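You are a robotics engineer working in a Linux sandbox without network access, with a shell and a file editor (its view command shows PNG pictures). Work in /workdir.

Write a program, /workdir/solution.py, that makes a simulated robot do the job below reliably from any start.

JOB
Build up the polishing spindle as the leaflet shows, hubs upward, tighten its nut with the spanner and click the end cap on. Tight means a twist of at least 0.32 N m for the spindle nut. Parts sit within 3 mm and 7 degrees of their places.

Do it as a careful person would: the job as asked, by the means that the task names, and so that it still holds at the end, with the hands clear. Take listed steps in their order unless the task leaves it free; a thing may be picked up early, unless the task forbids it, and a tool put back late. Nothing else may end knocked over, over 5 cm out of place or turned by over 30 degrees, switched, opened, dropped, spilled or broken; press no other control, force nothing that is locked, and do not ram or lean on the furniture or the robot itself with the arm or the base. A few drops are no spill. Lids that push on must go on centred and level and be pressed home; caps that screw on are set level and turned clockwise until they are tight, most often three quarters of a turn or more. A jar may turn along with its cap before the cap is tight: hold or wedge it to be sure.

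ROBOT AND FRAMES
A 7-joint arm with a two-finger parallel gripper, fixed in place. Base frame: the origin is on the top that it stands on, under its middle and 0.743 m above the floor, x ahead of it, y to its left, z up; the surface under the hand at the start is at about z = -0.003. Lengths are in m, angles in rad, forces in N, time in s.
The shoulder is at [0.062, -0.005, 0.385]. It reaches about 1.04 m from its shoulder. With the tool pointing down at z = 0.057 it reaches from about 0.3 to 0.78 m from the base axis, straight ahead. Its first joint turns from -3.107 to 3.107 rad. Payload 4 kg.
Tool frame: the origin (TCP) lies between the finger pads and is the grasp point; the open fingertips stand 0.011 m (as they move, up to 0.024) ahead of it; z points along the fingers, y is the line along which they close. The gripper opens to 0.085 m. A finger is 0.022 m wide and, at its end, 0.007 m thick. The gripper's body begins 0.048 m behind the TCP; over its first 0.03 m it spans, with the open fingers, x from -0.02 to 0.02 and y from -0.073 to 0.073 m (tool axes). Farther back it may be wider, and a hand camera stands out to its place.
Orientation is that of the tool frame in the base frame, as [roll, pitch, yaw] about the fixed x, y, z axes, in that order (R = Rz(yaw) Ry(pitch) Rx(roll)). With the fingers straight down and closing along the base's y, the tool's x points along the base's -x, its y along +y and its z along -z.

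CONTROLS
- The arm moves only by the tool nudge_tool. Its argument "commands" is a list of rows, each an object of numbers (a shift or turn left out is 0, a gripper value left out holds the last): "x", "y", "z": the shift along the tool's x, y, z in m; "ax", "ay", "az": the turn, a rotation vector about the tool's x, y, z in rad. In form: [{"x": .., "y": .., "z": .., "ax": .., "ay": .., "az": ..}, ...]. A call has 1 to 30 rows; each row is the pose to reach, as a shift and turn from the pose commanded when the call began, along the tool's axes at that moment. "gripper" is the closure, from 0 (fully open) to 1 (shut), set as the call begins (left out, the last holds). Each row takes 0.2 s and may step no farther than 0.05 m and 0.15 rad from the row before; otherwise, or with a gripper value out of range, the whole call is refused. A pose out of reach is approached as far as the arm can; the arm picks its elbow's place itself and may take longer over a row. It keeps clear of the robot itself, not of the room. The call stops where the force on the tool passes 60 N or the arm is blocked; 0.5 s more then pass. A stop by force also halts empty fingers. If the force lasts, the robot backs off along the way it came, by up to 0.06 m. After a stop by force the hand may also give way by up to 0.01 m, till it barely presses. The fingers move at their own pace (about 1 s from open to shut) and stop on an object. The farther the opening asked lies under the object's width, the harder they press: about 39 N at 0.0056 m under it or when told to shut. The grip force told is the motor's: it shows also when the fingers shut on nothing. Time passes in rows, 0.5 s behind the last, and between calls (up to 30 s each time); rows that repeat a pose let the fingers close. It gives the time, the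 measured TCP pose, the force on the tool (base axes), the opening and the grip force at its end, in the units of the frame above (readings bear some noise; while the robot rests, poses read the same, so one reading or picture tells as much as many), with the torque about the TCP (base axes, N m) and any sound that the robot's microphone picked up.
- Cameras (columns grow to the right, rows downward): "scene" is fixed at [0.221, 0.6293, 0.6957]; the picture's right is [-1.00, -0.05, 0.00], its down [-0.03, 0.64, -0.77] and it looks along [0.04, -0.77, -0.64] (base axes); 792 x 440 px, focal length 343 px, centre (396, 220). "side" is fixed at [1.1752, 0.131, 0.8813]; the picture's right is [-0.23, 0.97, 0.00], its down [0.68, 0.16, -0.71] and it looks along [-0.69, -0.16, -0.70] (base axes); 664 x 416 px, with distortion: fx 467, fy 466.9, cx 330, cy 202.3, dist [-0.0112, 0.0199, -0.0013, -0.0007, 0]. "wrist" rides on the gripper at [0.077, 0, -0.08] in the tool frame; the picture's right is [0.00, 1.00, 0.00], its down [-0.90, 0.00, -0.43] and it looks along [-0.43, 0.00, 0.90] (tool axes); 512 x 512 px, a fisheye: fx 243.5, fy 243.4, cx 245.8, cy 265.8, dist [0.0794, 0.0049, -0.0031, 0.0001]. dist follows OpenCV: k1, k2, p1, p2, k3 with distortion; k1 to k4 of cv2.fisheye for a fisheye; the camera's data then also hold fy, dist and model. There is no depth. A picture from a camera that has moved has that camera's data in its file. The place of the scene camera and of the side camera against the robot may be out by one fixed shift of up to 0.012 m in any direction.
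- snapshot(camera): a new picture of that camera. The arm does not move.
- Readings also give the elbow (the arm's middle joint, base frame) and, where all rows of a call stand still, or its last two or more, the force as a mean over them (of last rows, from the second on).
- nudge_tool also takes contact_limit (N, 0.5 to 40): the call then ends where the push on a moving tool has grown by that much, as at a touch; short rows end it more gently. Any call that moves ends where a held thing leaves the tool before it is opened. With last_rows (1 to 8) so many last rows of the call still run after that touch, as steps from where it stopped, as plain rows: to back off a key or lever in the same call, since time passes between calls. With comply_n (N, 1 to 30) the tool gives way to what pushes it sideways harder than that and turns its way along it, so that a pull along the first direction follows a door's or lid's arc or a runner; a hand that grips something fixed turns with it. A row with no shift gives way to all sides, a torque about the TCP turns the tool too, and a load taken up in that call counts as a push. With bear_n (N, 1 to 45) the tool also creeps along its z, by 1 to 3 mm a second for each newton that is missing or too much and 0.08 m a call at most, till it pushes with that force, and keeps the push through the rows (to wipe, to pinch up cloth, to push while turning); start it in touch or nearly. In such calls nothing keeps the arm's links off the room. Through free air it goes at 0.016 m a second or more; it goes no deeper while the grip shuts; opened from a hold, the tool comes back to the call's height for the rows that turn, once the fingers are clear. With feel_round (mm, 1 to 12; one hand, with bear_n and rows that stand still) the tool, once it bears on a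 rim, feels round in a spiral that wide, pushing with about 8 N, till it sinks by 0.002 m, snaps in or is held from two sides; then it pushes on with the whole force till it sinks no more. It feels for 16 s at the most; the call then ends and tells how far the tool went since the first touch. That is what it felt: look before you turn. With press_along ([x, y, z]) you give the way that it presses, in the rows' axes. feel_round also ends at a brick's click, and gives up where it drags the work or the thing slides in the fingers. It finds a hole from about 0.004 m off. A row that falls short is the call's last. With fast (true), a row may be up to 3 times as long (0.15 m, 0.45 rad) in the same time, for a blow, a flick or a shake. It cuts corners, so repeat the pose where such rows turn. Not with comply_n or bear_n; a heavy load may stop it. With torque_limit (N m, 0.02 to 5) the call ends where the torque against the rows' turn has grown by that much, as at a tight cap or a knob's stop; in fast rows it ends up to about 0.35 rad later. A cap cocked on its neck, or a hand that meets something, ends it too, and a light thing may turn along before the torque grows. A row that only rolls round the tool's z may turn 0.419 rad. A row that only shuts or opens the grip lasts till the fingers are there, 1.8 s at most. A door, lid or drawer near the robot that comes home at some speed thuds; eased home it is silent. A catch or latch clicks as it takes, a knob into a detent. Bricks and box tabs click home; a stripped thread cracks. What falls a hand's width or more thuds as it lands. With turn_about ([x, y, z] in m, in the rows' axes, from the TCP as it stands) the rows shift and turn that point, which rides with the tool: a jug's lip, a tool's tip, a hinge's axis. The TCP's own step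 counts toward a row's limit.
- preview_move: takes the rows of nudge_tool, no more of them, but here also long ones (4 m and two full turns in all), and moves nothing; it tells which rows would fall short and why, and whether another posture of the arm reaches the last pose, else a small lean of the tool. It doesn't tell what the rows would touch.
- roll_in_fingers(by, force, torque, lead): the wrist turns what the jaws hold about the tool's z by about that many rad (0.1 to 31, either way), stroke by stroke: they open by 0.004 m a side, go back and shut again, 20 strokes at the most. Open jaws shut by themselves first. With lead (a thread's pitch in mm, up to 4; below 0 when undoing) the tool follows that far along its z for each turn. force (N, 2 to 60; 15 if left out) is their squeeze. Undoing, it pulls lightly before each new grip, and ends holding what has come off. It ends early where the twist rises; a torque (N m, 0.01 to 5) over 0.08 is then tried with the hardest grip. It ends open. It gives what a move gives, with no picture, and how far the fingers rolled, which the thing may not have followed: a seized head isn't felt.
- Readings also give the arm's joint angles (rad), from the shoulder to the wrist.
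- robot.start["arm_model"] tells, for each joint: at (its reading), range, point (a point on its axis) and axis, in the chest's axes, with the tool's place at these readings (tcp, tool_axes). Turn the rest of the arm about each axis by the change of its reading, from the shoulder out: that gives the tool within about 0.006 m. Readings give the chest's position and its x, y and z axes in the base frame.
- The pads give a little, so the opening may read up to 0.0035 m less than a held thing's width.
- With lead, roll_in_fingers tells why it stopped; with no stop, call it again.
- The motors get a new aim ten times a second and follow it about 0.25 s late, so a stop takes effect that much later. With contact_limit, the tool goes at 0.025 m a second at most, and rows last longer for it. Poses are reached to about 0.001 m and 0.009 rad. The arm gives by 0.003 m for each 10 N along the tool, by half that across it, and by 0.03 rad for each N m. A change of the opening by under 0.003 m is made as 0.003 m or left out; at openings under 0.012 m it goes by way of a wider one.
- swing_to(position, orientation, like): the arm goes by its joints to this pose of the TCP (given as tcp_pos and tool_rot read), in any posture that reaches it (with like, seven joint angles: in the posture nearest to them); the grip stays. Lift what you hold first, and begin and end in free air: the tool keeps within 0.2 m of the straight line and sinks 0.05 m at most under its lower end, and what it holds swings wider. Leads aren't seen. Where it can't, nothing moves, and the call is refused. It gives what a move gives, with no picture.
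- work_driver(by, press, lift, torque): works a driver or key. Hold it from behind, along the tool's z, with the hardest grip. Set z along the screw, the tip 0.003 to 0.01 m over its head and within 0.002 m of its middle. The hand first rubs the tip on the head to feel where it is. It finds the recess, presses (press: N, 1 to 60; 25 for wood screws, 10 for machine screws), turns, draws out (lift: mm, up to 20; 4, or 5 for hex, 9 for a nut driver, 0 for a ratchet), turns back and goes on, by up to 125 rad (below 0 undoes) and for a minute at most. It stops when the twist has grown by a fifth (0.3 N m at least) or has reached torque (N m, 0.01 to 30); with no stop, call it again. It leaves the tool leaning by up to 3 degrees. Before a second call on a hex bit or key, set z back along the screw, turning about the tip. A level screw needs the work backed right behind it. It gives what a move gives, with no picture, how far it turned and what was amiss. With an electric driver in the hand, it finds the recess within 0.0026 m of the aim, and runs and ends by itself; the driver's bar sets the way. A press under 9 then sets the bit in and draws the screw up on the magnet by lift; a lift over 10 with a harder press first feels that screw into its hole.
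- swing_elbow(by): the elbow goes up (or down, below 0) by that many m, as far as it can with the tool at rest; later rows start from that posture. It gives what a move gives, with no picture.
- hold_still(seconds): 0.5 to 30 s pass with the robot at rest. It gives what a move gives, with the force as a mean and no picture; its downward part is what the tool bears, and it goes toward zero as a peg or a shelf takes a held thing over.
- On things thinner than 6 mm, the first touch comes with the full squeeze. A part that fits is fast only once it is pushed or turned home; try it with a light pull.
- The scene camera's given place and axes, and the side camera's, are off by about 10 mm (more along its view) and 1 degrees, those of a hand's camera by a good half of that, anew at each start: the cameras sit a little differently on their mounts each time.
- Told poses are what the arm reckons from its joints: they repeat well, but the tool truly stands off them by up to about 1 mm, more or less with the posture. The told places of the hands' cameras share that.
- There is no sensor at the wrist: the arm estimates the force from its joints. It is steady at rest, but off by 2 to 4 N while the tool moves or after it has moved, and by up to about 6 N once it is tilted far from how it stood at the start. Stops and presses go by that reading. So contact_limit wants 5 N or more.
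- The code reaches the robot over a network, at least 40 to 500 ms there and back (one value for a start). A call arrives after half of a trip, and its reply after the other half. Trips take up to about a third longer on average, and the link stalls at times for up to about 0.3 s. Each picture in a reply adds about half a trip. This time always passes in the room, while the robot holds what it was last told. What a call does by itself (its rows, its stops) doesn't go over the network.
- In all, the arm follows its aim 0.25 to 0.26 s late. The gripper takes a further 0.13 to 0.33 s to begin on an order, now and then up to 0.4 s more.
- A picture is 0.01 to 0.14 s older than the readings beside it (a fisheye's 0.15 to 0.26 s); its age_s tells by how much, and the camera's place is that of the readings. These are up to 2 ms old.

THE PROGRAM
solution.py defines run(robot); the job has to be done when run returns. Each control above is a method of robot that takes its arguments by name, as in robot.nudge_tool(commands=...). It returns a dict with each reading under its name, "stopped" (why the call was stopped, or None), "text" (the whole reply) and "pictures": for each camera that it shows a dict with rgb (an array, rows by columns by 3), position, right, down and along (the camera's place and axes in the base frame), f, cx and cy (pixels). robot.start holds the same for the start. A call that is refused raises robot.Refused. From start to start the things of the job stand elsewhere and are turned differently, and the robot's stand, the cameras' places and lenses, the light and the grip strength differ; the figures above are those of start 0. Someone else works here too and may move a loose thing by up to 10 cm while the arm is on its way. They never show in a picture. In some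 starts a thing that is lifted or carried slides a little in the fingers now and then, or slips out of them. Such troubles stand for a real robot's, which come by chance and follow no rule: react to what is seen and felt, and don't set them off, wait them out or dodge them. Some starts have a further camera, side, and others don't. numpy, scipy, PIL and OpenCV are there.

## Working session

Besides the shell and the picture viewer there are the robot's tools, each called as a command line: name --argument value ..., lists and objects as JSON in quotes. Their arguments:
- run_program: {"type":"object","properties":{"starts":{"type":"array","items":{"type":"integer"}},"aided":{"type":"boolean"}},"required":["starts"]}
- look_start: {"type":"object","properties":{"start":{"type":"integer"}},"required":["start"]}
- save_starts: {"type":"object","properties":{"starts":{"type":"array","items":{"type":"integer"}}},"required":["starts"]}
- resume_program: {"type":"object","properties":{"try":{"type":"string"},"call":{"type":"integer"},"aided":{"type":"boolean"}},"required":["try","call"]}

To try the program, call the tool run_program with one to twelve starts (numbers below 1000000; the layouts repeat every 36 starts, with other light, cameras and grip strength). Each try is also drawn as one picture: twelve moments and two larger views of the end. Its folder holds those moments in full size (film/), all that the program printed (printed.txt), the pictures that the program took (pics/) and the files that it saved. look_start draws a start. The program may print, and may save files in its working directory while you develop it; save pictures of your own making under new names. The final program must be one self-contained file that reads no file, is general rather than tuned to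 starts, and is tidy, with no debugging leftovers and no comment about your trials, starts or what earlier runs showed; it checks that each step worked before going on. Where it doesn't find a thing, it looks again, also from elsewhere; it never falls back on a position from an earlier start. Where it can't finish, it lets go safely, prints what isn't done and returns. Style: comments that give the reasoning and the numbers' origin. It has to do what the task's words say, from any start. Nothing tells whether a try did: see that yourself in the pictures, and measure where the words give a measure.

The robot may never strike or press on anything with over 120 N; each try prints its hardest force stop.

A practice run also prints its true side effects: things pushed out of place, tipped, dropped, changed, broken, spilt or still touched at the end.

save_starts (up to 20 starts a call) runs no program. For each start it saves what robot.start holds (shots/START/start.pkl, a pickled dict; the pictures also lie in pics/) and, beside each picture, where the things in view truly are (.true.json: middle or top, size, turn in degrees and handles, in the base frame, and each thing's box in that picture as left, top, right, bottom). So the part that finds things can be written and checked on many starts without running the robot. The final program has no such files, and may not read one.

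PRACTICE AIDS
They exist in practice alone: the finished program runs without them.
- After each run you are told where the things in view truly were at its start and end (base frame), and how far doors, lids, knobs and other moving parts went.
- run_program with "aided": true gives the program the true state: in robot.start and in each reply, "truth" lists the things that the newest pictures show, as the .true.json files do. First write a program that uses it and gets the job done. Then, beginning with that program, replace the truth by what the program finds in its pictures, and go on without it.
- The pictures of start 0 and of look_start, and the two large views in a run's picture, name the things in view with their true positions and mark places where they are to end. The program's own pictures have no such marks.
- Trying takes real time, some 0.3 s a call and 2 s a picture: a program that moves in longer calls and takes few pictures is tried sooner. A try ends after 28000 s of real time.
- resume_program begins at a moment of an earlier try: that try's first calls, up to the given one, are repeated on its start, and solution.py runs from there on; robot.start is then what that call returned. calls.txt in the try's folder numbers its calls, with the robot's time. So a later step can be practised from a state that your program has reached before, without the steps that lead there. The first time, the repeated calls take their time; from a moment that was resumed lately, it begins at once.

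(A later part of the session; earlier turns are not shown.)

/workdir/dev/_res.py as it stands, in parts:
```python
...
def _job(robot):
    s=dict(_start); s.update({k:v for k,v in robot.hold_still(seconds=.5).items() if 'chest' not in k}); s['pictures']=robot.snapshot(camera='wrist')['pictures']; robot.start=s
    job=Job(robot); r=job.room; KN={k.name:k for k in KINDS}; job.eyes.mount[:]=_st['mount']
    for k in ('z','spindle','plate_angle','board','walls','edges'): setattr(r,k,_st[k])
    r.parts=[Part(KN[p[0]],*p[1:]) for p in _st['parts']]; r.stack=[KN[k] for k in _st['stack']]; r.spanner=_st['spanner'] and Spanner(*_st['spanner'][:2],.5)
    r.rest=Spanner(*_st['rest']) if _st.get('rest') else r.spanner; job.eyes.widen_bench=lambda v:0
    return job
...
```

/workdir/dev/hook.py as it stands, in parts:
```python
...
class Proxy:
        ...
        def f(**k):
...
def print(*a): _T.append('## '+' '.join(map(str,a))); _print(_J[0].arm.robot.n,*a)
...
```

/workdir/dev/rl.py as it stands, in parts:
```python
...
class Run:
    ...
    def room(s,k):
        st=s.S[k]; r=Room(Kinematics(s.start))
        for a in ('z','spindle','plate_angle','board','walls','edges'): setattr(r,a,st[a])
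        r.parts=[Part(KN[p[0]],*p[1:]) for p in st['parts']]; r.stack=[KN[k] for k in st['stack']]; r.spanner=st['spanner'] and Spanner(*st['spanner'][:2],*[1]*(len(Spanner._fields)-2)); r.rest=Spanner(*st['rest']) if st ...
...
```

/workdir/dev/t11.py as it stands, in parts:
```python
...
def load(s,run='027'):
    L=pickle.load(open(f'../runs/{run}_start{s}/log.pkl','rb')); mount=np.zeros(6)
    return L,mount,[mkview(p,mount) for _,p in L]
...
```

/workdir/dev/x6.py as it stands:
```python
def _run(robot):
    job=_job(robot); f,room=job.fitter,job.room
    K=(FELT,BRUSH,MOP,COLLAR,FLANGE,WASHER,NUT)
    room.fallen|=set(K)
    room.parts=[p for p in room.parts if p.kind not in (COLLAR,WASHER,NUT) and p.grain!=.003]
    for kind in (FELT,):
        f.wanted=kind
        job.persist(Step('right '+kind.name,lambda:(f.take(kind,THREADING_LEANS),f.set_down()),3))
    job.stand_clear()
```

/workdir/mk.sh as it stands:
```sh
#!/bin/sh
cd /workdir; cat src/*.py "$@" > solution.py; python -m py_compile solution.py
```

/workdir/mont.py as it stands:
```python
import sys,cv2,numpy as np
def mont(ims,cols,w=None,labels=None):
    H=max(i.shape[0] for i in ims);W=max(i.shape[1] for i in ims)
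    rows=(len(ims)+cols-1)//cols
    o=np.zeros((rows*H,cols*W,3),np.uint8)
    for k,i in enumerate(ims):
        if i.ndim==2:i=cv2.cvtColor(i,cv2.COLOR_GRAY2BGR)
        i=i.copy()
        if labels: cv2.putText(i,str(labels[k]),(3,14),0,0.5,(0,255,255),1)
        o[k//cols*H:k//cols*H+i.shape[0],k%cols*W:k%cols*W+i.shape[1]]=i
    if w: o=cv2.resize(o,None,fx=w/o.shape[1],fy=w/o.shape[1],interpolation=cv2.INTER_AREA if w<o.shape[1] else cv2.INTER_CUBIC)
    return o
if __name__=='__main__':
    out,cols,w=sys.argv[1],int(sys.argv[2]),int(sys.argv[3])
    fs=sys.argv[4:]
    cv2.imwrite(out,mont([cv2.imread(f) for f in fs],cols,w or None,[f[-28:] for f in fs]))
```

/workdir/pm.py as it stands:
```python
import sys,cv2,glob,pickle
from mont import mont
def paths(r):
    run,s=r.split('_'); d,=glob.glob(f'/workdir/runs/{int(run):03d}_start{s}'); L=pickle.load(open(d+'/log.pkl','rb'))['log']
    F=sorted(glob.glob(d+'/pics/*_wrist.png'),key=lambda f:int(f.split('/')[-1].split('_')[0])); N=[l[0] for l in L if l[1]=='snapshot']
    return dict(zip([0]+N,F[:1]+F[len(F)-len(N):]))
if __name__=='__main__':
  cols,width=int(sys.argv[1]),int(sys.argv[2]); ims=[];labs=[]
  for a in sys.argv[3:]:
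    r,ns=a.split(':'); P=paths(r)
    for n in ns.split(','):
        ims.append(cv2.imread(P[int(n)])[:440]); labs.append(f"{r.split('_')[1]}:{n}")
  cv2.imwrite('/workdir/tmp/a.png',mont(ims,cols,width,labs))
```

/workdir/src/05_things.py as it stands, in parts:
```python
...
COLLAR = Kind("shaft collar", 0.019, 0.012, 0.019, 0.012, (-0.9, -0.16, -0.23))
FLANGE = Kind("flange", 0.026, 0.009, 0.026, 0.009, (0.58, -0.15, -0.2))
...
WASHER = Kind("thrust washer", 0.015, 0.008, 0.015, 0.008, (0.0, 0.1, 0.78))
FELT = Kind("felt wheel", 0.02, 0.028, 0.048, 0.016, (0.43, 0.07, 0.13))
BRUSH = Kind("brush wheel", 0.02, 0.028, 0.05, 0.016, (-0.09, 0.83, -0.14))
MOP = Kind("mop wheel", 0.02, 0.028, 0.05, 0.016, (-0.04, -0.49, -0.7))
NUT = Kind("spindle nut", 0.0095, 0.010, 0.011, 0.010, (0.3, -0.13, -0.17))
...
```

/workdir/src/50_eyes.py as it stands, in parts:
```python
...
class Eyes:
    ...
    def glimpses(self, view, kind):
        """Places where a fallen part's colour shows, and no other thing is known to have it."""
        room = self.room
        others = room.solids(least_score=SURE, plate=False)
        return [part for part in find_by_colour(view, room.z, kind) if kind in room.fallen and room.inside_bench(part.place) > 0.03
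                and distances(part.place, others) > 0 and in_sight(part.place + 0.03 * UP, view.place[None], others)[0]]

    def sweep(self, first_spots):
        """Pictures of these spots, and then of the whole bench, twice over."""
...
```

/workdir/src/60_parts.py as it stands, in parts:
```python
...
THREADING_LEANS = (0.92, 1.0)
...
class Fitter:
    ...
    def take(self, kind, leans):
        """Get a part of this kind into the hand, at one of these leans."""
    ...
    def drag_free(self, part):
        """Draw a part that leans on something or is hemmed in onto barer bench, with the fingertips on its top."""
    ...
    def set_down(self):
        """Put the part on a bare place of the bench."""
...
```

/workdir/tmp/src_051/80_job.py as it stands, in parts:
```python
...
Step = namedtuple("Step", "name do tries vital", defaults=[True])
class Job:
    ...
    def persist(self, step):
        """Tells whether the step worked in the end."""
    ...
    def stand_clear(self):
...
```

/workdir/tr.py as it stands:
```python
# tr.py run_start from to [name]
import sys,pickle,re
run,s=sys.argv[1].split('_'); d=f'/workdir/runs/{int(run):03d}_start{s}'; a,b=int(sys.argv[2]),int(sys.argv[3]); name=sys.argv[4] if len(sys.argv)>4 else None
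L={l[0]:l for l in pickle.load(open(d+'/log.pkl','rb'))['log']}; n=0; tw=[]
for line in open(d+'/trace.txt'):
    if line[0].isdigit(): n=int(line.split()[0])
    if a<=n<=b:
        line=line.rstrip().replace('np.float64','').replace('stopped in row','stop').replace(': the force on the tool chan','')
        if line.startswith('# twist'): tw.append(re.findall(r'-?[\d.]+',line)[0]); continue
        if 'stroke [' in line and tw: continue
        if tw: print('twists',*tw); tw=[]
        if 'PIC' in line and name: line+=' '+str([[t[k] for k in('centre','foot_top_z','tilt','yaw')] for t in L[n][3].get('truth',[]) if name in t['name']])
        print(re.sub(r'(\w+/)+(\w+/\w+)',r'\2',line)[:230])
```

```bash
cd /workdir && python tr.py 58_243 200 271 | cut -c1-150; grep -n PIC runs/058_start243/trace.txt | tail -12
```

```text
201 PIC look/picture
202 1053 swing/swing_toward [414.6 -97.9 273.0] F[-1 -0 -1] o85.2
203 1055 swing/swing_toward [403.7 -132.7 310.2] F[-0 0 0] o85.2
204 1057 swing/swing_toward [493.3 -323.6 351.9] F[-1 1 -1] o85.2
205 1060 swing/swing_toward [474.1 -476.4 346.9] F[0 -0 -1] o85.2
206 1062 swing/swing_toward [422.1 -516.1 282.4] F[-0 0 1] o85.2
207 1064 swing/swing_toward [414.3 -457.3 204.0] F[1 -1 0] o85.2
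209 PIC look/picture
210 1069 swing/swing_toward [381.1 -63.4 309.9] F[1 -0 -1] o85.2
211 1072 swing/swing_toward [347.3 329.8 203.4] F[1 -1 -0] o85.2
213 PIC look/picture
214 1077 swing/swing_toward [551.3 278.1 237.1] F[-0 1 -1] o85.2
215 1079 swing/swing_toward [709.8 154.7 301.9] F[-0 0 0] o85.2
216 1082 swing/swing_toward [750.2 1.5 348.1] F[-0 1 -0] o85.2
217 1084 swing/swing_toward [667.8 -127.5 339.5] F[-1 1 -0] o85.2
218 1086 swing/swing_toward [482.0 -222.6 309.9] F[-1 -0 -1] o85.2
219 1088 swing/swing_toward [481.8 -222.3 148.3] F[0 2 0] o85.2
221 PIC look/picture
222 1092 swing/swing_toward [427.9 -272.2 55.4] F[-0 1 -0] o85.2
224 PIC look/picture
225 1096 swing/swing_toward [507.4 -262.3 66.7] F[-1 -0 -1] o85.2
226 1098 swing/swing_toward [519.9 -253.9 82.8] F[-1 1 -0] o85.2
227 1101 swing/swing_toward [490.5 -258.2 101.4] F[-0 0 -1] o85.2
228 1106 stand_up/turn_over [490.8 -258.5 39.3] F[-2 0 2] o85.2 stop 23
229 1108 stand_up/turn_over [486.0 -234.0 39.6] F[-1 -1 2] o85.5
230 1110 turn_over/shift [484.4 -227.7 61.5] F[-1 -0 -1] o85.2
231 1112 turn_over/jaws [484.3 -228.0 61.3] F[-1 -0 -1] o0.0
232 1114 turn_over/jaws [484.3 -228.0 61.3] F[-1 -0 -1] o85.2
233 1116 back_off/shift [492.4 -277.8 94.9] F[-1 0 -1] o85.2
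## Trying to right felt wheel: the fingers did not get hold of the felt wheel's rim.
234 1119 swing/swing_toward [512.0 -229.2 206.3] F[-2 0 -0] o85.2
235 1121 swing/swing_toward [511.0 -217.1 285.9] F[-1 0 1] o85.2
236 1124 swing/swing_toward [468.9 -225.8 310.3] F[-2 2 1] o85.2
237 1126 swing/swing_toward [504.7 -227.6 319.6] F[-1 0 0] o85.2
238 1128 swing/swing_toward [483.2 -224.7 336.0] F[-2 2 -1] o85.2
239 1131 swing/swing_toward [466.8 -240.5 233.5] F[-1 -0 -0] o85.2
240 1133 swing/swing_toward [445.8 -171.4 203.4] F[0 -0 1] o85.2
242 PIC look/picture
243 1136 approach/jaws [445.8 -171.8 203.6] F[0 -0 1] o51.2
244 1139 swing/swing_toward [509.4 -91.1 175.9] F[-0 1 0] o51.2
245 1141 swing/swing_toward [488.6 -119.6 174.4] F[0 0 -0] o51.2
246 1143 swing/swing_toward [453.9 -148.3 180.1] F[2 -1 -1] o51.2
247 1145 swing/swing_toward [457.6 -139.8 78.0] F[0 0 -0] o51.2
249 PIC pick/picture
## Trying to right felt wheel: the felt wheel does not stand where it was seen.
250 1149 look/jaws [457.7 -139.9 78.0] F[1 0 -0] o85.2
251 1152 swing/swing_toward [583.4 -44.3 80.0] F[0 0 -0] o85.2
252 1154 swing/swing_toward [578.2 -9.0 119.6] F[0 0 0] o85.2
253 1157 swing/swing_toward [489.0 -67.1 173.2] F[0 0 -0] o85.2
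254 1158 swing/swing_toward [438.8 -127.1 204.1] F[1 0 -0] o85.2
256 PIC look/picture
257 1162 approach/jaws [439.1 -126.8 203.9] F[1 0 -0] o51.2
258 1164 swing/swing_toward [450.5 -112.7 179.5] F[0 1 -1] o51.2
259 1166 swing/swing_toward [445.9 -135.2 180.0] F[0 0 0] o51.2
260 1168 swing/swing_toward [498.7 -118.6 124.1] F[-0 2 -0] o51.2
261 1170 swing/swing_toward [480.4 -132.5 72.2] F[2 -1 0] o51.2
262 1172 swing/swing_toward [452.0 -143.0 77.4] F[-0 0 0] o51.2
264 PIC pick/picture
## Trying to right felt wheel: the felt wheel does not stand where it was seen.
# persist ('right felt wheel', False, 264)
265 1176 look/jaws [452.0 -143.0 77.3] F[0 0 1] o85.2
266 1178 swing/swing_toward [577.5 -62.2 83.2] F[-0 1 1] o85.2
267 1181 swing/swing_toward [622.7 -46.6 206.6] F[-0 0 -0] o85.2
268 1183 swing/swing_toward [545.7 -121.1 329.8] F[-0 1 0] o85.2
269 1186 swing/swing_toward [362.3 -231.5 454.3] F[0 0 0] o85.2
271 PIC look/picture
152:187 PIC candidates/sweep/look/picture
157:193 PIC candidates/sweep/look/picture
164:201 PIC candidates/sweep/look/picture
171:209 PIC candidates/sweep/look/picture
174:213 PIC candidates/sweep/look/picture
181:221 PIC candidates/sweep/look/picture
183:224 PIC candidates/stand_up/look/picture
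201:242 PIC candidates/sweep/look/picture
207:249 PIC take/pick/picture
214:256 PIC candidates/sweep/look/picture
221:264 PIC take/pick/picture
229:271 PIC stand_clear/look/picture
```

```bash
cd /workdir && python pm.py 3 1500 58_243:221 58_243:224 58_243:242 58_243:249 58_243:256 58_243:264
```

```text
(no output)
```

View /workdir/tmp/a.png

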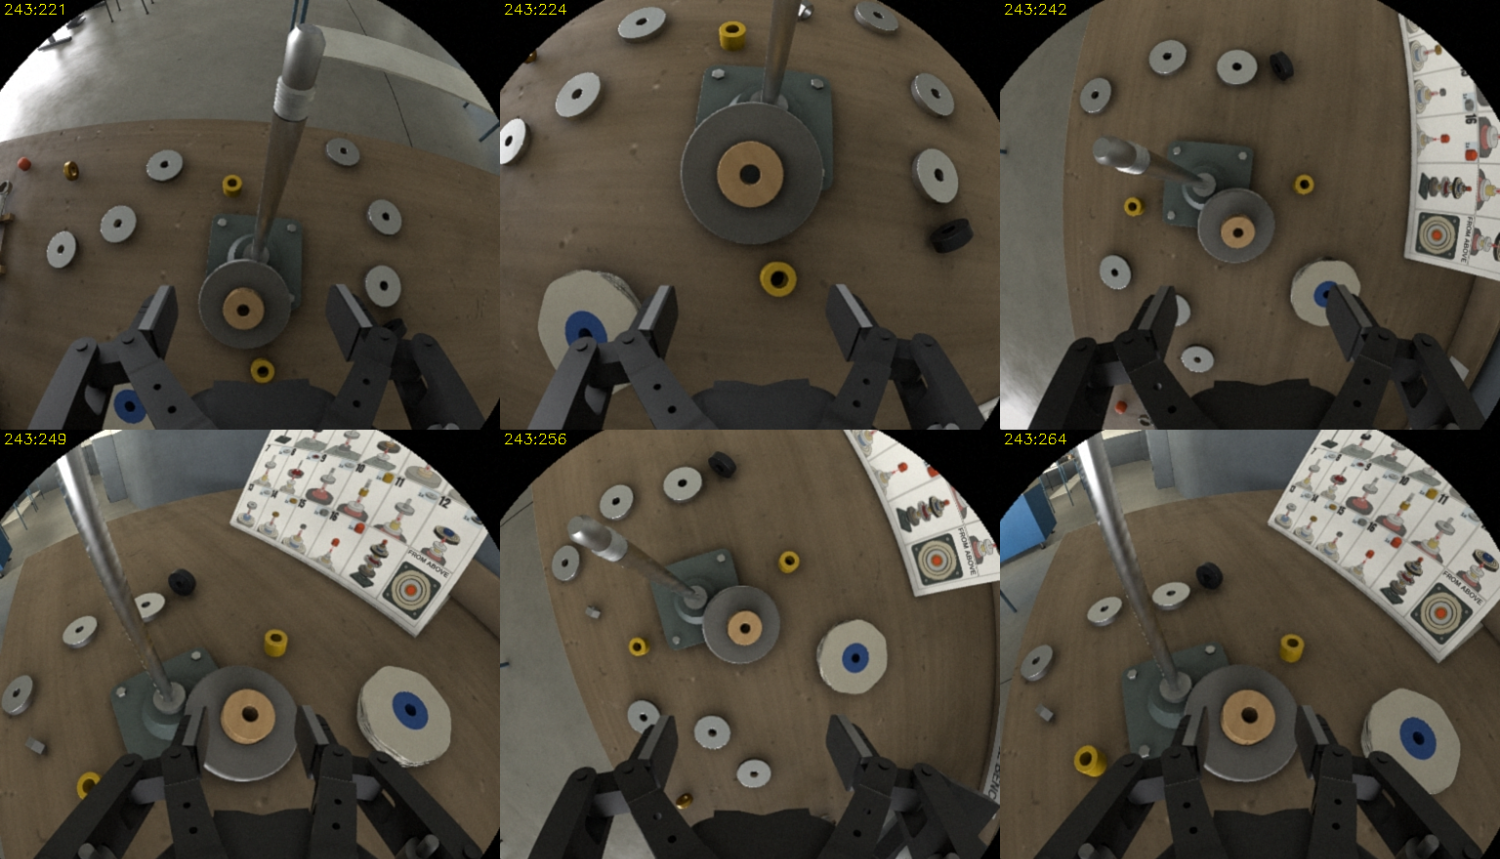

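```bash
cd /workdir && tail -3 runs/058_start243/calls.txt | cut -c1-200; cat > dev/x7.py <<'E'

def _run(robot):
    job=_job(robot); f,room=job.fitter,job.room
    K=(FELT,BRUSH,MOP,COLLAR,FLANGE,WASHER,NUT)
    room.fallen|=set(K)
    room.parts=[p for p in room.parts if p.kind not in (COLLAR,WASHER,NUT,FELT) and p.grain!=.003]
    v=next(job.eyes.sweep([np.array([.47,-.2,0])]))
    g=job.eyes.glimpses(v,FELT); print(g)
    f.drag_free(max(g,key=lambda p:p.score))
    f.wanted=FELT
    job.persist(Step('right ',lambda:(f.take(FELT,THREADING_LEANS),f.set_down()),4))
    job.stand_clear()
E
./mk.sh dev/hook.py dev/_res.py dev/x7.py
```

```text
625 1185.8 s swing_to
626 1187.0 s hold_still
627 1187.1 s snapshot
```

resume_program --try "053_start243" --call 356

```text
start 243: the program ran to its end; ended at 846 s after 94 calls; force stops 0; side effects: spindle brush does not stay where it was left; picture: runs/059_start243/film.png
truly, at the start (base frame, m): shaft collar middle [0.857, -0.327, 0.0], turned 126.0 degrees; flange middle [0.748, -0.163, -0.002], turned 0.0 degrees; felt wheel middle [0.719, -0.495, 0.008], turned -46.0 degrees; flange middle [0.357, 0.013, -0.002], turned 91.0 degrees; spacer middle [0.495, -0.285, 0.003], turned 121.0 degrees; flange middle [0.817, -0.244, -0.002], turned 167.0 degrees; brush wheel middle [0.609, -0.339, 0.008], turned 105.0 degrees; flange middle [0.443, -0.025, -0.002], turned 111.0 degrees; spacer middle [0.584, -0.097, 0.003], turned -117.0 degrees; flange middle [0.706, -0.27, -0.002], turned 36.0 degrees; mop wheel middle [0.354, -0.214, 0.008], turned 175.0 degrees; flange middle [0.544, -0.001, -0.002], turned -104.0 degrees; thrust washer middle [0.39, 0.084, -0.002], turned 25.0 degrees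; spindle nut middle [0.662, -0.098, -0.001], turned 0.0 degrees; end cap middle [0.371, 0.231, 0.003], turned 56.0 degrees
truly, at the end (base frame, m): shaft collar middle [0.585, -0.363, 0.012], turned 170.0 degrees; flange middle [0.748, -0.163, -0.002], turned 0.0 degrees; felt wheel middle [0.515, -0.413, 0.008], turned -136.0 degrees; flange middle [0.357, 0.013, -0.002], turned 91.0 degrees; spacer middle [0.454, -0.305, 0.003], turned 111.0 degrees; flange middle [0.626, -0.323, -0.002], turned 101.0 degrees; brush wheel middle [0.55, -0.956, 0.079], turned -144.0 degrees; flange middle [0.443, -0.025, -0.002], turned 111.0 degrees; spacer middle [0.584, -0.097, 0.003], turned -117.0 degrees; flange middle [0.706, -0.27, -0.002], turned 36.0 degrees; mop wheel middle [0.319, -0.208, 0.008], turned -161.0 degrees; flange middle [0.544, -0.001, -0.002], turned -104.0 degrees; thrust washer middle [0.437, 0.109, 0.008], turned 50.0 degrees; spindle nut middle [0.67, -0.114, 0.003], turned -7.0 degrees; end cap middle [0.371, 0.231, 0.003], turned 56.0 degrees
6 [<<run_path>.Part object at 0x7f009d89acd0>]
```

```bash
cd /workdir && python tr.py 59_243 5 60 | grep -v swing_toward | cut -c1-150
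```

```text
6 PIC look/picture
## [<<run_path>.Part object at 0x7f009d89acd0>]
7 676 drag_free/jaws [409.5 -200.4 203.4] F[0 -0 -1] o0.0
10 686 drag_free [480.8 -219.2 61.1] F[0 1 -0] o0.0 stop 15
11 691 drag_free/shift [422.6 -220.1 52.4] F[2 1 7] o0.0
12 692 drag_free/shift [420.6 -219.1 99.2] F[-1 -0 -0] o0.0
13 694 look/jaws [420.9 -219.3 99.0] F[-1 -0 0] o85.2
16 PIC look/picture
19 PIC look/picture
24 717 stand_up/turn_over [434.5 -174.2 40.1] F[1 0 3] o85.5 stop 23
25 719 stand_up/turn_over [439.0 -197.7 41.0] F[0 2 3] o85.5
26 721 turn_over/shift [440.0 -203.1 62.3] F[-1 -0 -1] o85.2
27 723 turn_over/jaws [439.8 -202.5 62.2] F[-1 -0 -1] o16.4
28 724 turn_over/shift [440.0 -202.9 102.9] F[1 -1 0] o16.4
36 740 stand_up/turn_over [510.2 -364.5 64.9] F[1 -1 -0] o16.4
37 743 stand_up/turn_over [500.0 -376.0 45.9] F[2 -2 1] o85.2
38 745 turn_over/shift [515.5 -356.5 45.8] F[1 -2 2] o85.2
39 746 back_off/shift [548.5 -318.0 78.6] F[1 -2 1] o85.2
45 PIC look/picture
50 771 stand_up/turn_over [506.0 -362.9 38.3] F[1 -1 4] o85.5 stop 23
51 773 stand_up/turn_over [489.3 -383.1 39.1] F[2 0 4] o86.1
52 775 turn_over/shift [485.9 -387.4 60.4] F[2 -1 0] o85.2
53 776 turn_over/jaws [485.8 -387.5 60.9] F[1 -1 1] o16.4
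54 778 turn_over/shift [485.5 -386.8 100.6] F[1 -2 -0] o16.4
```

```bash
cd /workdir && grep PIC runs/059_start243/trace.txt; python pm.py 3 1500 59_243:16 59_243:19 59_243:45; cat src/25_find.py | sed -n 1,190p
```

```text
2 PIC _job
6 PIC sweep/look/picture
16 PIC drag_free/look/picture
19 PIC candidates/stand_up/look/picture
45 PIC candidates/stand_up/look/picture
73 PIC candidates/stand_up/look/picture
77 PIC take/pick/picture
87 PIC set_down/carry/picture
94 PIC stand_clear/look/picture
# ---------------------------------------------------------------- finding things in pictures

def outline_of(kind, angle, toward):
    """A part's edges about the middle of its top, for a camera that lies in direction toward."""
    if kind is NUT:
        return joined(hexagon(kind.radius, angle), circle(0.006, 18))
    if kind is CAP:
        # Its dome has no edge: what shows is the near half of its foot and the far shoulder.
        points, tangents = circle(0.0107)
        return points - np.outer(np.where(points @ toward > 0, kind.height, 0.0045), UP), tangents
    return joined(circle(kind.radius), circle(BORE, 24))


def match_part(view, kind, top, reach):
    """The best match of a part whose top is expected at top, and the part's angle."""
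    def attempt(angle):
        return view.match(top, outline_of(kind, angle, view.place - top), reach), angle

    if kind is not NUT:
        return attempt(0.0)
    return max(map(attempt, np.radians(np.arange(0, 60, 10))), key=lambda found: found[0].share)


def quality(match):
    """Near 1 for an outline that is there at the right size."""
    return match.share * np.exp(-0.5 * ((match.size - 1) / 0.12) ** 2)


def match_seated_nut(view, top):
    """The best match of the nut on the spindle, seen aslant, and the bearing of one of its flats."""
    toward = view.place - top

    def outline(angle):
        points, tangents = joined(hexagon(NUT.radius, angle), circle(0.006, 18))
        shown = points @ toward > -0.75 * length(points) * length(toward[:2])      # the tip hides the rest
        foot, along = hexagon(NUT.radius, angle)
        near = np.cross(along, UP) @ toward > 0.15 * length(toward)
        corners = NUT.rim * level(angle + (np.arange(6) + 0.5) * np.pi / 3)
        corners = corners[corners @ toward > -0.4 * NUT.rim * length(toward[:2])]
        upright = np.vstack([corners - depth * UP for depth in np.linspace(0.2, 0.8, 4) * NUT.height])
        return joined((points[shown], tangents[shown]), (foot[near] - NUT.height * UP, along[near]),
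                      (upright, np.tile(UP, (len(upright), 1))))

    angles = np.radians(np.arange(0, 60, 2))
    matches = [view.match(top, outline(angle), 0.002) for angle in angles]
    shares = np.array([match.share for match in matches])
    return max(matches, key=quality), np.angle(np.sum((shares - shares.min()) ** 4 * np.exp(6j * angles))) / 6


def peaks(score, least, spacing, most):
    """Rows and columns of the highest local maxima."""
    top = (score >= cv2.dilate(score, np.ones((spacing | 1, spacing | 1)))) & (score > least)
    return np.argwhere(top)[np.argsort(-score[top])[:most]]


def find_parts(view, z, kinds=KINDS):
    """Loose parts on a bench at height z: the right colour, wood round it, the right outline."""
    height = view.place[2] - z
    step = max(height / 200, 0.001)
    uv = view.project(grid(view.place, 1.2 * height + 0.04, step, z + 0.014))
    wood, clear = pixels(view.wood, uv), pixels(view.clear, uv)
    found = []
    for kind in kinds:
        like = pixels(view.likeness(kind.tint), uv)
        score = (ring_mean(like, -step if kind is CAP else BORE + 0.0005, kind.radius, step)
                 - ring_mean(like, kind.radius + 0.005, kind.radius + 0.010, step))
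        if kind is NUT:
            score -= 0.4 * ring_mean(like, -step, 0.003, step)
        score *= np.minimum(ring_mean(wood, kind.rim + 0.005, kind.rim + 0.012, step) / 0.5, 1) * (clear > 0.5)
        for row, column in peaks(score, 0.25, int(2 * kind.rim / step), 8):
            top = view.on_level(uv[row, column], z + kind.height)
            match, angle = match_part(view, kind, top, 0.008)
            fit = quality(match)
            if fit > 0.36:
                place = at_height(view.on_level(match.pixel, top[2]), z)
                found.append(Part(kind, place, angle, fit * score[row, column] ** 0.5, view.pixel_size(top)))
    return best_of_each_place(found)


def find_on_rim(view, z, kind, solids):
    """Flat parts that stand on their rim. From nearly above, each is a bar with nothing round it
    but wood and the solids that are known."""
    step, half, reach = kind.rim_height / 6, np.array([kind.rim_height / 2, kind.rim]), 1.3 * kind.rim + 0.01
    steep = 0.45 * (view.place[2] - z)
    cells = grid(view.place, steep + reach, step, z + kind.rim)
    uv, like = view.project(cells), view.likeness(kind.tint)
    known = np.maximum(pixels(view.wood, uv), distances(view.on_level(uv, z + PLATE_TOP), solids) < 0.004)
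    ways, scores = np.radians(np.arange(0, 180, 10)), []
    for way in ways:
        off = np.abs(grid((0, 0), reach, step, 0) @ about(2, way))[..., :2]
        out = (off - half).max(2)
        # The bar's ends slope away and may mirror the wood. A slanting view widens it with its height.
        bar = (out < 0.0005) * (1.1 - off[..., 1] / kind.rim)
        around = np.abs(out - 0.25 * kind.rim - 0.0025) < 0.002
        scores.append(cv2.filter2D(known, -1, around / around.sum() - bar / bar.sum()))
    score = np.max(scores, 0) * pixels(view.clear, uv) * (apart(cells, view.place) < steep)
    found = []
    for row, column in peaks(score, 0.78, int(2 * kind.rim / step), 6):
        middle, way = cells[row, column], ways[np.argmax(scores, 0)[row, column]]
        # Only what faces up has the usual colour.
        crest = middle + kind.radius * UP + np.outer(np.linspace(-0.7, 0.7, 9) * kind.height, level(way))
        if pixels(like, view.project(crest)).max() > 0.55:
            found.append(Part(kind, at_height(middle, z), way, score[row, column], view.pixel_size(middle), toppled=1))
    return found


def find_by_colour(view, z, kind):
    """Patches of a part's colour and size, seen from nearly above. This finds one that leans on
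    something or lies on it, but is easily misled."""
    step, top = 0.002, z + PLATE_TOP + kind.height
    cells = grid(view.place, 0.6 * (view.place[2] - top), step, top)
    like = pixels(view.likeness(kind.tint) * view.clear, view.project(cells))
    outer = BOSSES.get(kind, kind.radius) + 0.005
    score = ring_mean(like, -step, kind.radius, step) - 2 * ring_mean(like, outer, outer + 0.005, step)
    return [Part(kind, at_height(cells[row, column], z), 0.0, score[row, column], step) for row, column in peaks(score, 0.3, 15, 8)]


def find_hub_down(view, z, kind):
    """Wheels that lie on their hub: the far half of the rim is then level with the coloured middle."""
    def rim_shows(middle):
        points, tangents = circle(1, 72)
        far = points @ (view.place - middle) < kind.rim
        return vote(np.max([view.edge(*view.trace(middle, (radius * points[far], tangents[far])))
                            for radius in kind.rim + np.linspace(-0.003, 0.001, 9)], 0)).mean()      # the mop's is wavy

    return [Part(kind, part.place, 0.0, part.score, part.grain, toppled=2)
            for part in find_parts(view, z, [kind._replace(radius=BOSSES[kind])]) if part.score > SURE
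            and rim_shows(part.place + kind.height * UP) > rim_shows(part.place + kind.rim_height * UP) + 0.05]


def find_toppled(view, z, kind):
    """Spacers or caps that have fallen over: patches of their colour, whose reach in each
    direction is compared with that of the part as it stands and as it may lie."""
    ways, directions = np.radians(np.arange(0, 360, 3)), circle(1, 36)[0][:, :2]
    poses = np.concatenate([about(2, ways) @ about(1, np.pi / 2), [np.eye(3)]])
    shapes = np.vstack([circle(radius, 24, up)[0] for radius, up in PROFILES[kind]]) @ poses.transpose(0, 2, 1)
    like = cv2.resize(view.hue_strength(kind.tint), None, fx=3, fy=3, interpolation=cv2.INTER_CUBIC)
    found = []
    for contour in cv2.findContours(np.uint8(like > 0.3), cv2.RETR_EXTERNAL, cv2.CHAIN_APPROX_NONE)[0]:
        uv = (contour[:, 0] - 1) / 3
        middle = view.on_level(uv.mean(0), z + kind.radius)
        grain = view.pixel_size(middle)
        if grain > 0.002 or len(uv) < 80:
            continue
        # What is left over after a shift and an even swell, which blur brings.
        excess = (uv @ directions.T).max(0) - (view.project(middle + shapes) @ directions.T).max(1)
        fits, misfits = np.linalg.lstsq(np.column_stack([directions, np.ones(36)]), excess.T, rcond=None)[:2]
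        best = misfits.argmin()
        if misfits[best] > 36 * 0.6 ** 2 or abs(fits[2, best]) > 1.5:
            continue
        place = at_height(view.on_level(uv.mean(0) + fits[:2, best], middle[2]), z)
        if misfits[best] < 0.5 * misfits[-1]:
            found.append(Part(kind, place, ways[best], 0.7, grain, toppled=1))
        elif kind is CAP:       # upside down, it shows its dark mouth
            mouth, lip = (pixels(view.tint[..., 0], view.project(place + circle(radius, 12, kind.height)[0])).mean()
                          for radius in (0.003, 0.0085))
            found += [Part(kind, place, 0.0, 0.7, grain, toppled=2)] * bool(mouth < lip - 0.5)
    return found


def best_of_each_place(parts):
    kept = []
    for part in sorted(parts, key=lambda part: -part.score):
        if all(apart(part.place, other.place) > max(part.kind.rim, other.kind.rim) for other in kept):
            kept.append(part)
    return kept


def plan_view(views, image_of, cells):
    """What the views show at the cells, the sharper ones counting for more; 0 where none sees."""
    total, weights = 0, 0.012 ** -2
    for view in views:
        uv = view.project(cells)
        weight = pixels(view.clear, uv) / view.pixel_size(cells) ** 2
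        total, weights = total + weight * pixels(image_of(view), uv), weights + weight
    return np.float32(total / weights)


def find_bench(views, z, known_sides=()):
    """The four sides (outward normal, offset) of the rectangle round the wood and the stand."""
    cells = grid((0.3, 0), 1.3, 0.01, z)
    seen = ndimage.binary_opening(plan_view(views, lambda v: v.wood, cells) > 0.45, iterations=2)
    for normal, offset in known_sides:
        seen &= cells @ normal <= offset
    if not seen.any():
        return []
    labels, _ = ndimage.label(seen | (apart(cells, (0, 0)) < 0.25))       # the stand hides the wood round it
    wood = cells[seen & (labels == np.bincount(labels[seen]).argmax())]
    # Turned the right way, the rectangle has the most wood close along its sides.
    out = wood @ level(np.radians(np.arange(360))).T
```

View /workdir/tmp/a.png

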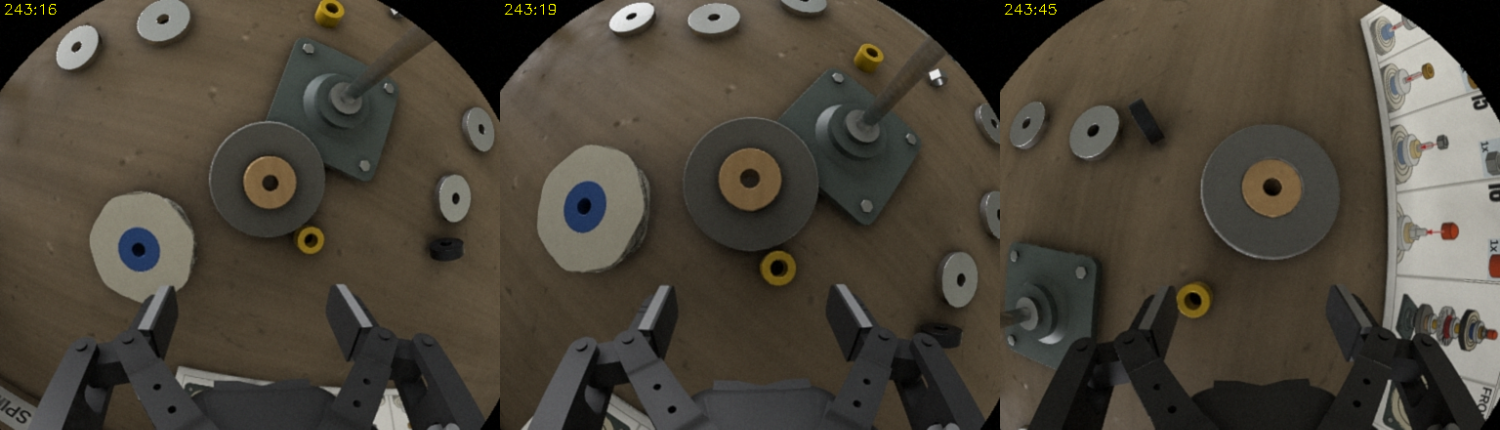

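```bash
cd /workdir && python dev/res.py 53_249 9; sed -i 's/for kind in (FELT,)/for kind in (MOP,BRUSH,NUT)/; s/f.set_down()),3)/f.set_down()),6)/' dev/x6.py && ./mk.sh dev/hook.py dev/_res.py dev/x6.py; cat runs/056_start249/printed.txt | cut -c1-150
```

```text
/workdir/runs/053_start249 call 354 []
10 Trying to right felt wheel: the felt wheel does not stand where it was seen.
335 Trying to right brush wheel: no brush wheel is seen standing on the bench.
613 Trying to right brush wheel: no brush wheel is seen standing on the bench.
617 Trying to right mop wheel: there is no clear way for the arm.
620 Trying to right mop wheel: there is no clear way for the arm.
632 Trying to right spindle nut: the spindle nut does not stand where it was seen.
915 Trying to right spindle nut: the spindle nut does not stand where it was seen.
1194 Trying to right shaft collar: the shaft collar does not stand where it was seen.
```

resume_program --try "053_start249" --call 354

```text
start 249: the program ran to its end; ended at 5239 s after 2123 calls; force stops 0; side effects: none; picture: runs/060_start249/film.png
truly, at the start (base frame, m): shaft collar middle [0.456, 0.432, -0.003], turned 73.0 degrees; flange middle [0.355, 0.391, -0.004], turned -143.0 degrees; felt wheel middle [0.771, 0.356, 0.005], turned -60.0 degrees; flange middle [0.236, 0.266, -0.004], turned -61.0 degrees; spacer middle [0.58, 0.345, 0.0], turned -26.0 degrees; flange middle [0.904, 0.447, -0.004], turned -72.0 degrees; brush wheel middle [0.646, 0.214, 0.005], turned -88.0 degrees; flange middle [0.231, 0.491, -0.004], turned -27.0 degrees; spacer middle [0.393, 0.26, 0.0], turned -179.0 degrees; flange middle [0.579, 0.463, -0.004], turned -106.0 degrees; mop wheel middle [0.384,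 0.133, 0.005], turned 108.0 degrees; flange middle [0.496, 0.505, -0.004], turned 159.0 degrees; thrust washer middle [0.375, 0.527, -0.005], turned -69.0 degrees; spindle nut middle [0.265, 0.113, -0.004], turned -65.0 degrees; end cap middle [0.483, 0.205, 0.001], turned -161.0 degrees
truly, at the end (base frame, m): shaft collar middle [0.435, 0.454, 0.009], turned 53.0 degrees; flange middle [0.333, 0.39, -0.004], turned -156.0 degrees; felt wheel middle [0.369, 0.014, 0.005], turned -19.0 degrees; flange middle [0.236, 0.266, -0.004], turned -61.0 degrees; spacer middle [0.594, 0.363, 0.0], turned -38.0 degrees; flange middle [0.904, 0.447, -0.004], turned -72.0 degrees; brush wheel middle [0.414, 0.295, -0.017], turned -95.0 degrees; flange middle [0.231, 0.491, -0.004], turned -27.0 degrees; spacer middle [0.386, 0.247, 0.0], turned 164.0 degrees; flange middle [0.344, 0.32, -0.004], turned -96.0 degrees; mop wheel middle [0.632, 0.199, 0.005], turned -89.0 degrees; flange middle [0.496, 0.505, -0.004], turned 159.0 degrees; thrust washer middle [0.108, 0.475, 0.005], turned 51.0 degrees; spindle nut middle [0.332, 0.147, -0.004], turned -170.0 degrees; end cap middle [0.512, 0.197, 0.001], turned 172.0 degrees
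7 Trying to right mop wheel: the mop wheel does not stand where it was seen.
365 Trying to right brush wheel: no brush wheel is seen standing on the bench.
713 Trying to right brush wheel: no brush wheel is seen standing on the bench.
1047 Trying to right brush wheel: no brush wheel is seen standing on the bench.
1381 Trying to right brush wheel: no brush wheel is seen standing on the bench.
1730 Trying to right brush wheel: no brush wheel is seen standing on the bench.
2047 Trying to right brush wheel: no brush wheel is seen standing on the bench.
2056 Trying to right spindle nut: the spindle nut does not stand where it was seen.
```

```bash
cd /workdir && grep -E "drag_free" runs/060_start249/trace.txt | cut -c1-130 | head -50; N=$(grep "PIC drag_free" runs/060_start249/trace.txt | cut -d' ' -f1 | head -8); python pm.py 4 1600 $(for n in $N; do echo 60_249:$n; done)
```

```text
Traceback (most recent call last):
  File "/workdir/pm.py", line 13, in <module>
    cv2.imwrite('/workdir/tmp/a.png',mont(ims,cols,width,labs))
                                     ~~~~^^^^^^^^^^^^^^^^^^^^^
  File "/workdir/mont.py", line 3, in mont
    H=max(i.shape[0] for i in ims);W=max(i.shape[1] for i in ims)
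ValueError: max() iterable argument is empty
```

View /workdir/tmp/a.png

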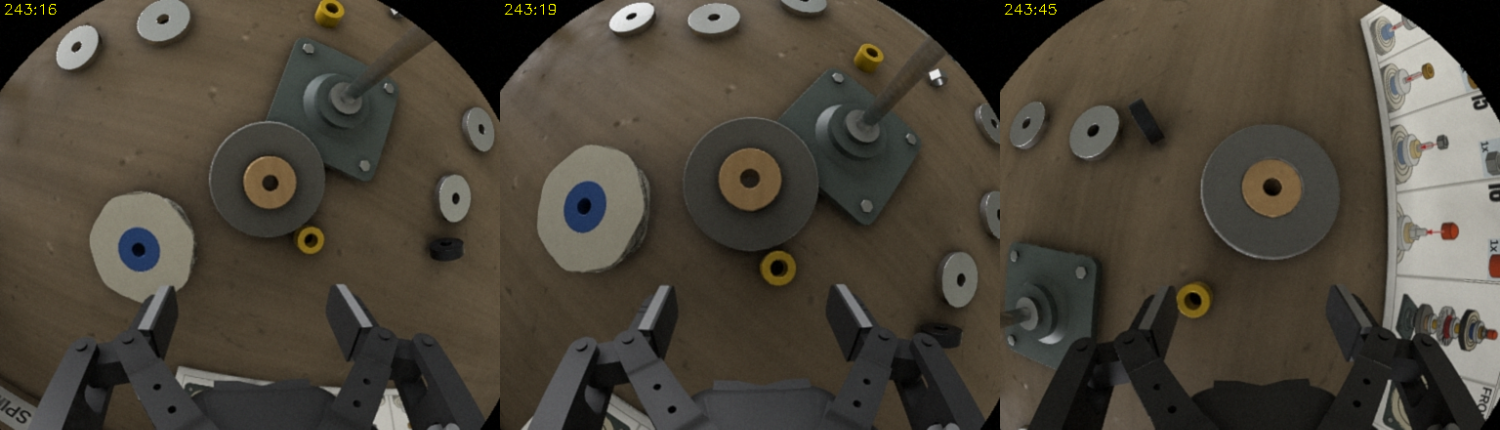

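```bash
cd /workdir && python - <<'E'
import pickle,numpy as np
D=pickle.load(open('runs/060_start249/log.pkl','rb'))
L=D['log']; out=[]
for i,(n,name,st,r,k) in enumerate(L):
    if name=='snapshot' and 60<n<720:
        p=np.array(L[i-1][3]['tcp_pos']); out.append((np.hypot(*(p[:2]-[.414,.295])),n))
print(' '.join('60_249:%d'%n for d,n in sorted(out)[:6]),file=open('tmp/l','w'))
E
python pm.py 3 1500 $(cat tmp/l)
```

```text
(no output)
```

View /workdir/tmp/a.png

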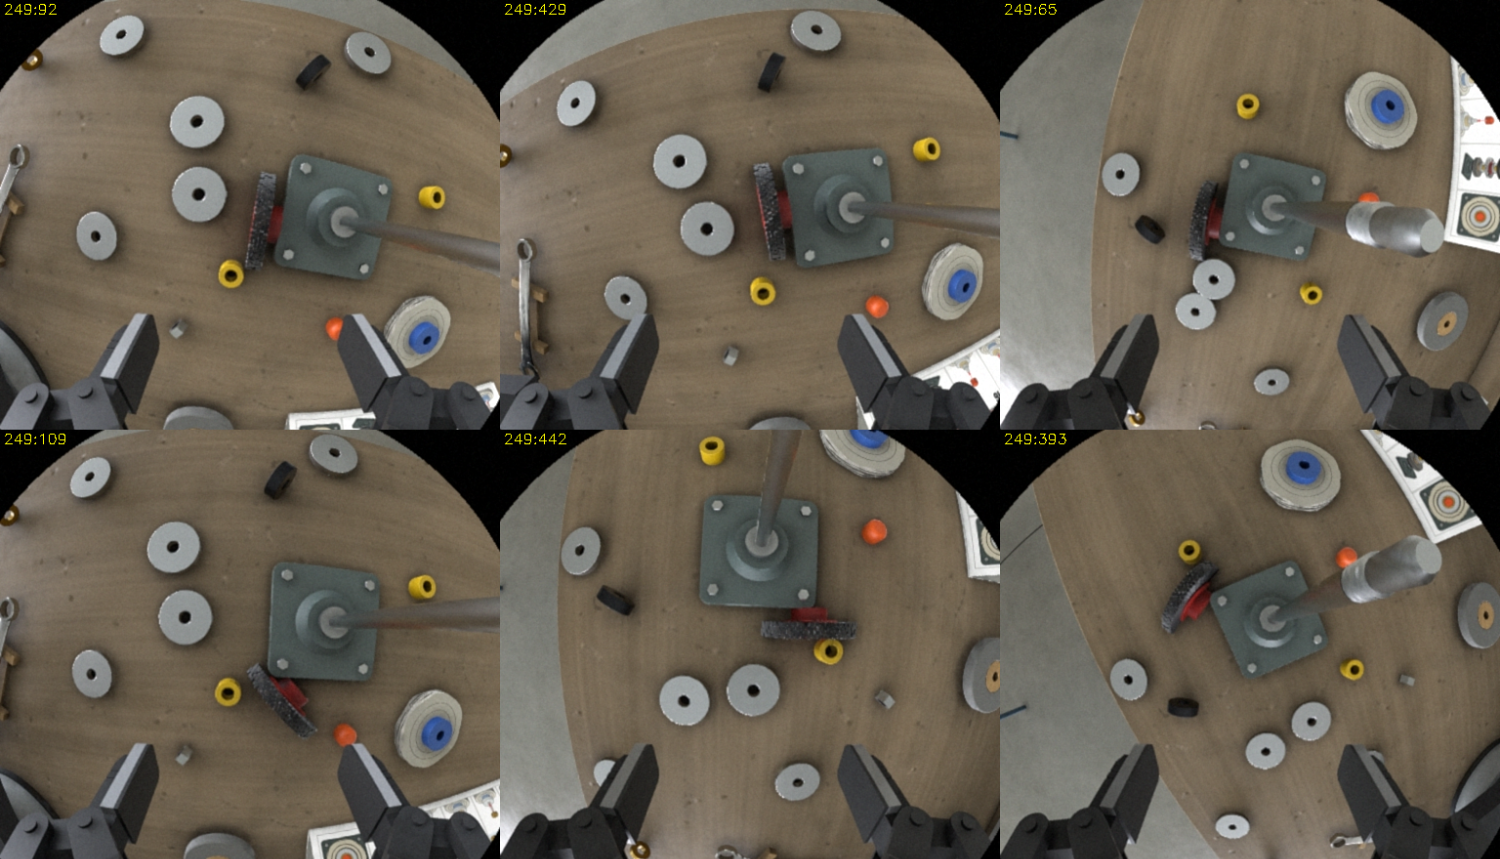

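```bash
cd /workdir && grep -cE "push_over" runs/060_start249/trace.txt;  grep -E "lay_flat" runs/060_start249/trace.txt | cut -c1-130 | head -30
```

```text
110
92 PIC candidates/lay_flat/look/picture
93 909 candidates/lay_flat/push_over/jaws [398.7 260.4 146.1] F[0 1 -0] o0.0  
100 927 take/candidates/lay_flat/push_over [438.7 296.4 80.6] F[1 2 -1] o0.0  
101 931 take/candidates/lay_flat/push_over [383.0 296.1 80.3] F[1 2 -1] o0.0  
102 932 candidates/lay_flat/push_over/shift [382.9 296.1 140.3] F[2 2 -2] o0.0  
103 935 candidates/lay_flat/look/jaws [383.2 296.4 140.1] F[1 2 -1] o85.1  
109 PIC candidates/lay_flat/look/picture
280 PIC candidates/lay_flat/look/picture
281 1293 candidates/lay_flat/push_over/jaws [588.9 303.7 145.4] F[-0 0 -1] o0.0  
284 1302 take/candidates/lay_flat/push_over [518.4 372.0 80.8] F[-1 -1 -0] o0.0  
285 1305 take/candidates/lay_flat/push_over [573.1 381.7 80.8] F[-1 0 1] o0.0  
286 1307 candidates/lay_flat/push_over/shift [572.1 381.2 140.2] F[-0 -0 -0] o0.0  
287 1309 candidates/lay_flat/look/jaws [572.3 381.5 140.5] F[-0 -0 -0] o85.1  
291 PIC candidates/lay_flat/look/picture
292 1318 candidates/lay_flat/push_over/jaws [581.6 326.5 146.3] F[0 0 0] o0.0  
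298 1333 take/candidates/lay_flat/push_over [476.6 361.2 79.7] F[1 1 0] o0.0  
299 1337 take/candidates/lay_flat/push_over [495.4 413.2 79.8] F[0 1 0] o0.0  
300 1338 candidates/lay_flat/push_over/shift [495.6 412.6 139.5] F[-0 -0 0] o0.0  
301 1341 candidates/lay_flat/look/jaws [495.5 412.8 139.5] F[-0 -0 0] o85.1  
308 PIC candidates/lay_flat/look/picture
327 PIC candidates/lay_flat/look/picture
396 PIC candidates/lay_flat/look/picture
397 1542 candidates/lay_flat/push_over/jaws [499.2 422.9 146.2] F[-1 0 0] o0.0  
399 1548 take/candidates/lay_flat/push_over [510.4 371.7 82.2] F[-0 -0 1] o0.0  
400 1552 take/candidates/lay_flat/push_over [552.2 407.2 82.1] F[-1 -0 0] o0.0  
401 1553 candidates/lay_flat/push_over/shift [552.2 407.2 142.7] F[-0 -1 1] o0.0  
402 1556 candidates/lay_flat/look/jaws [552.2 407.3 142.5] F[-0 -1 1] o85.1  
405 PIC candidates/lay_flat/look/picture
406 1562 candidates/lay_flat/push_over/jaws [501.6 437.1 146.2] F[-0 -0 1] o0.0  
413 1580 take/candidates/lay_flat/push_over [471.9 359.8 80.2] F[-0 -0 1] o0.0  
```

```bash
cd /workdir && ./mk.sh dev/hook.py && rm -rf tmp/src_060 && cp -r src tmp/src_060
```

```text
(no output)
```

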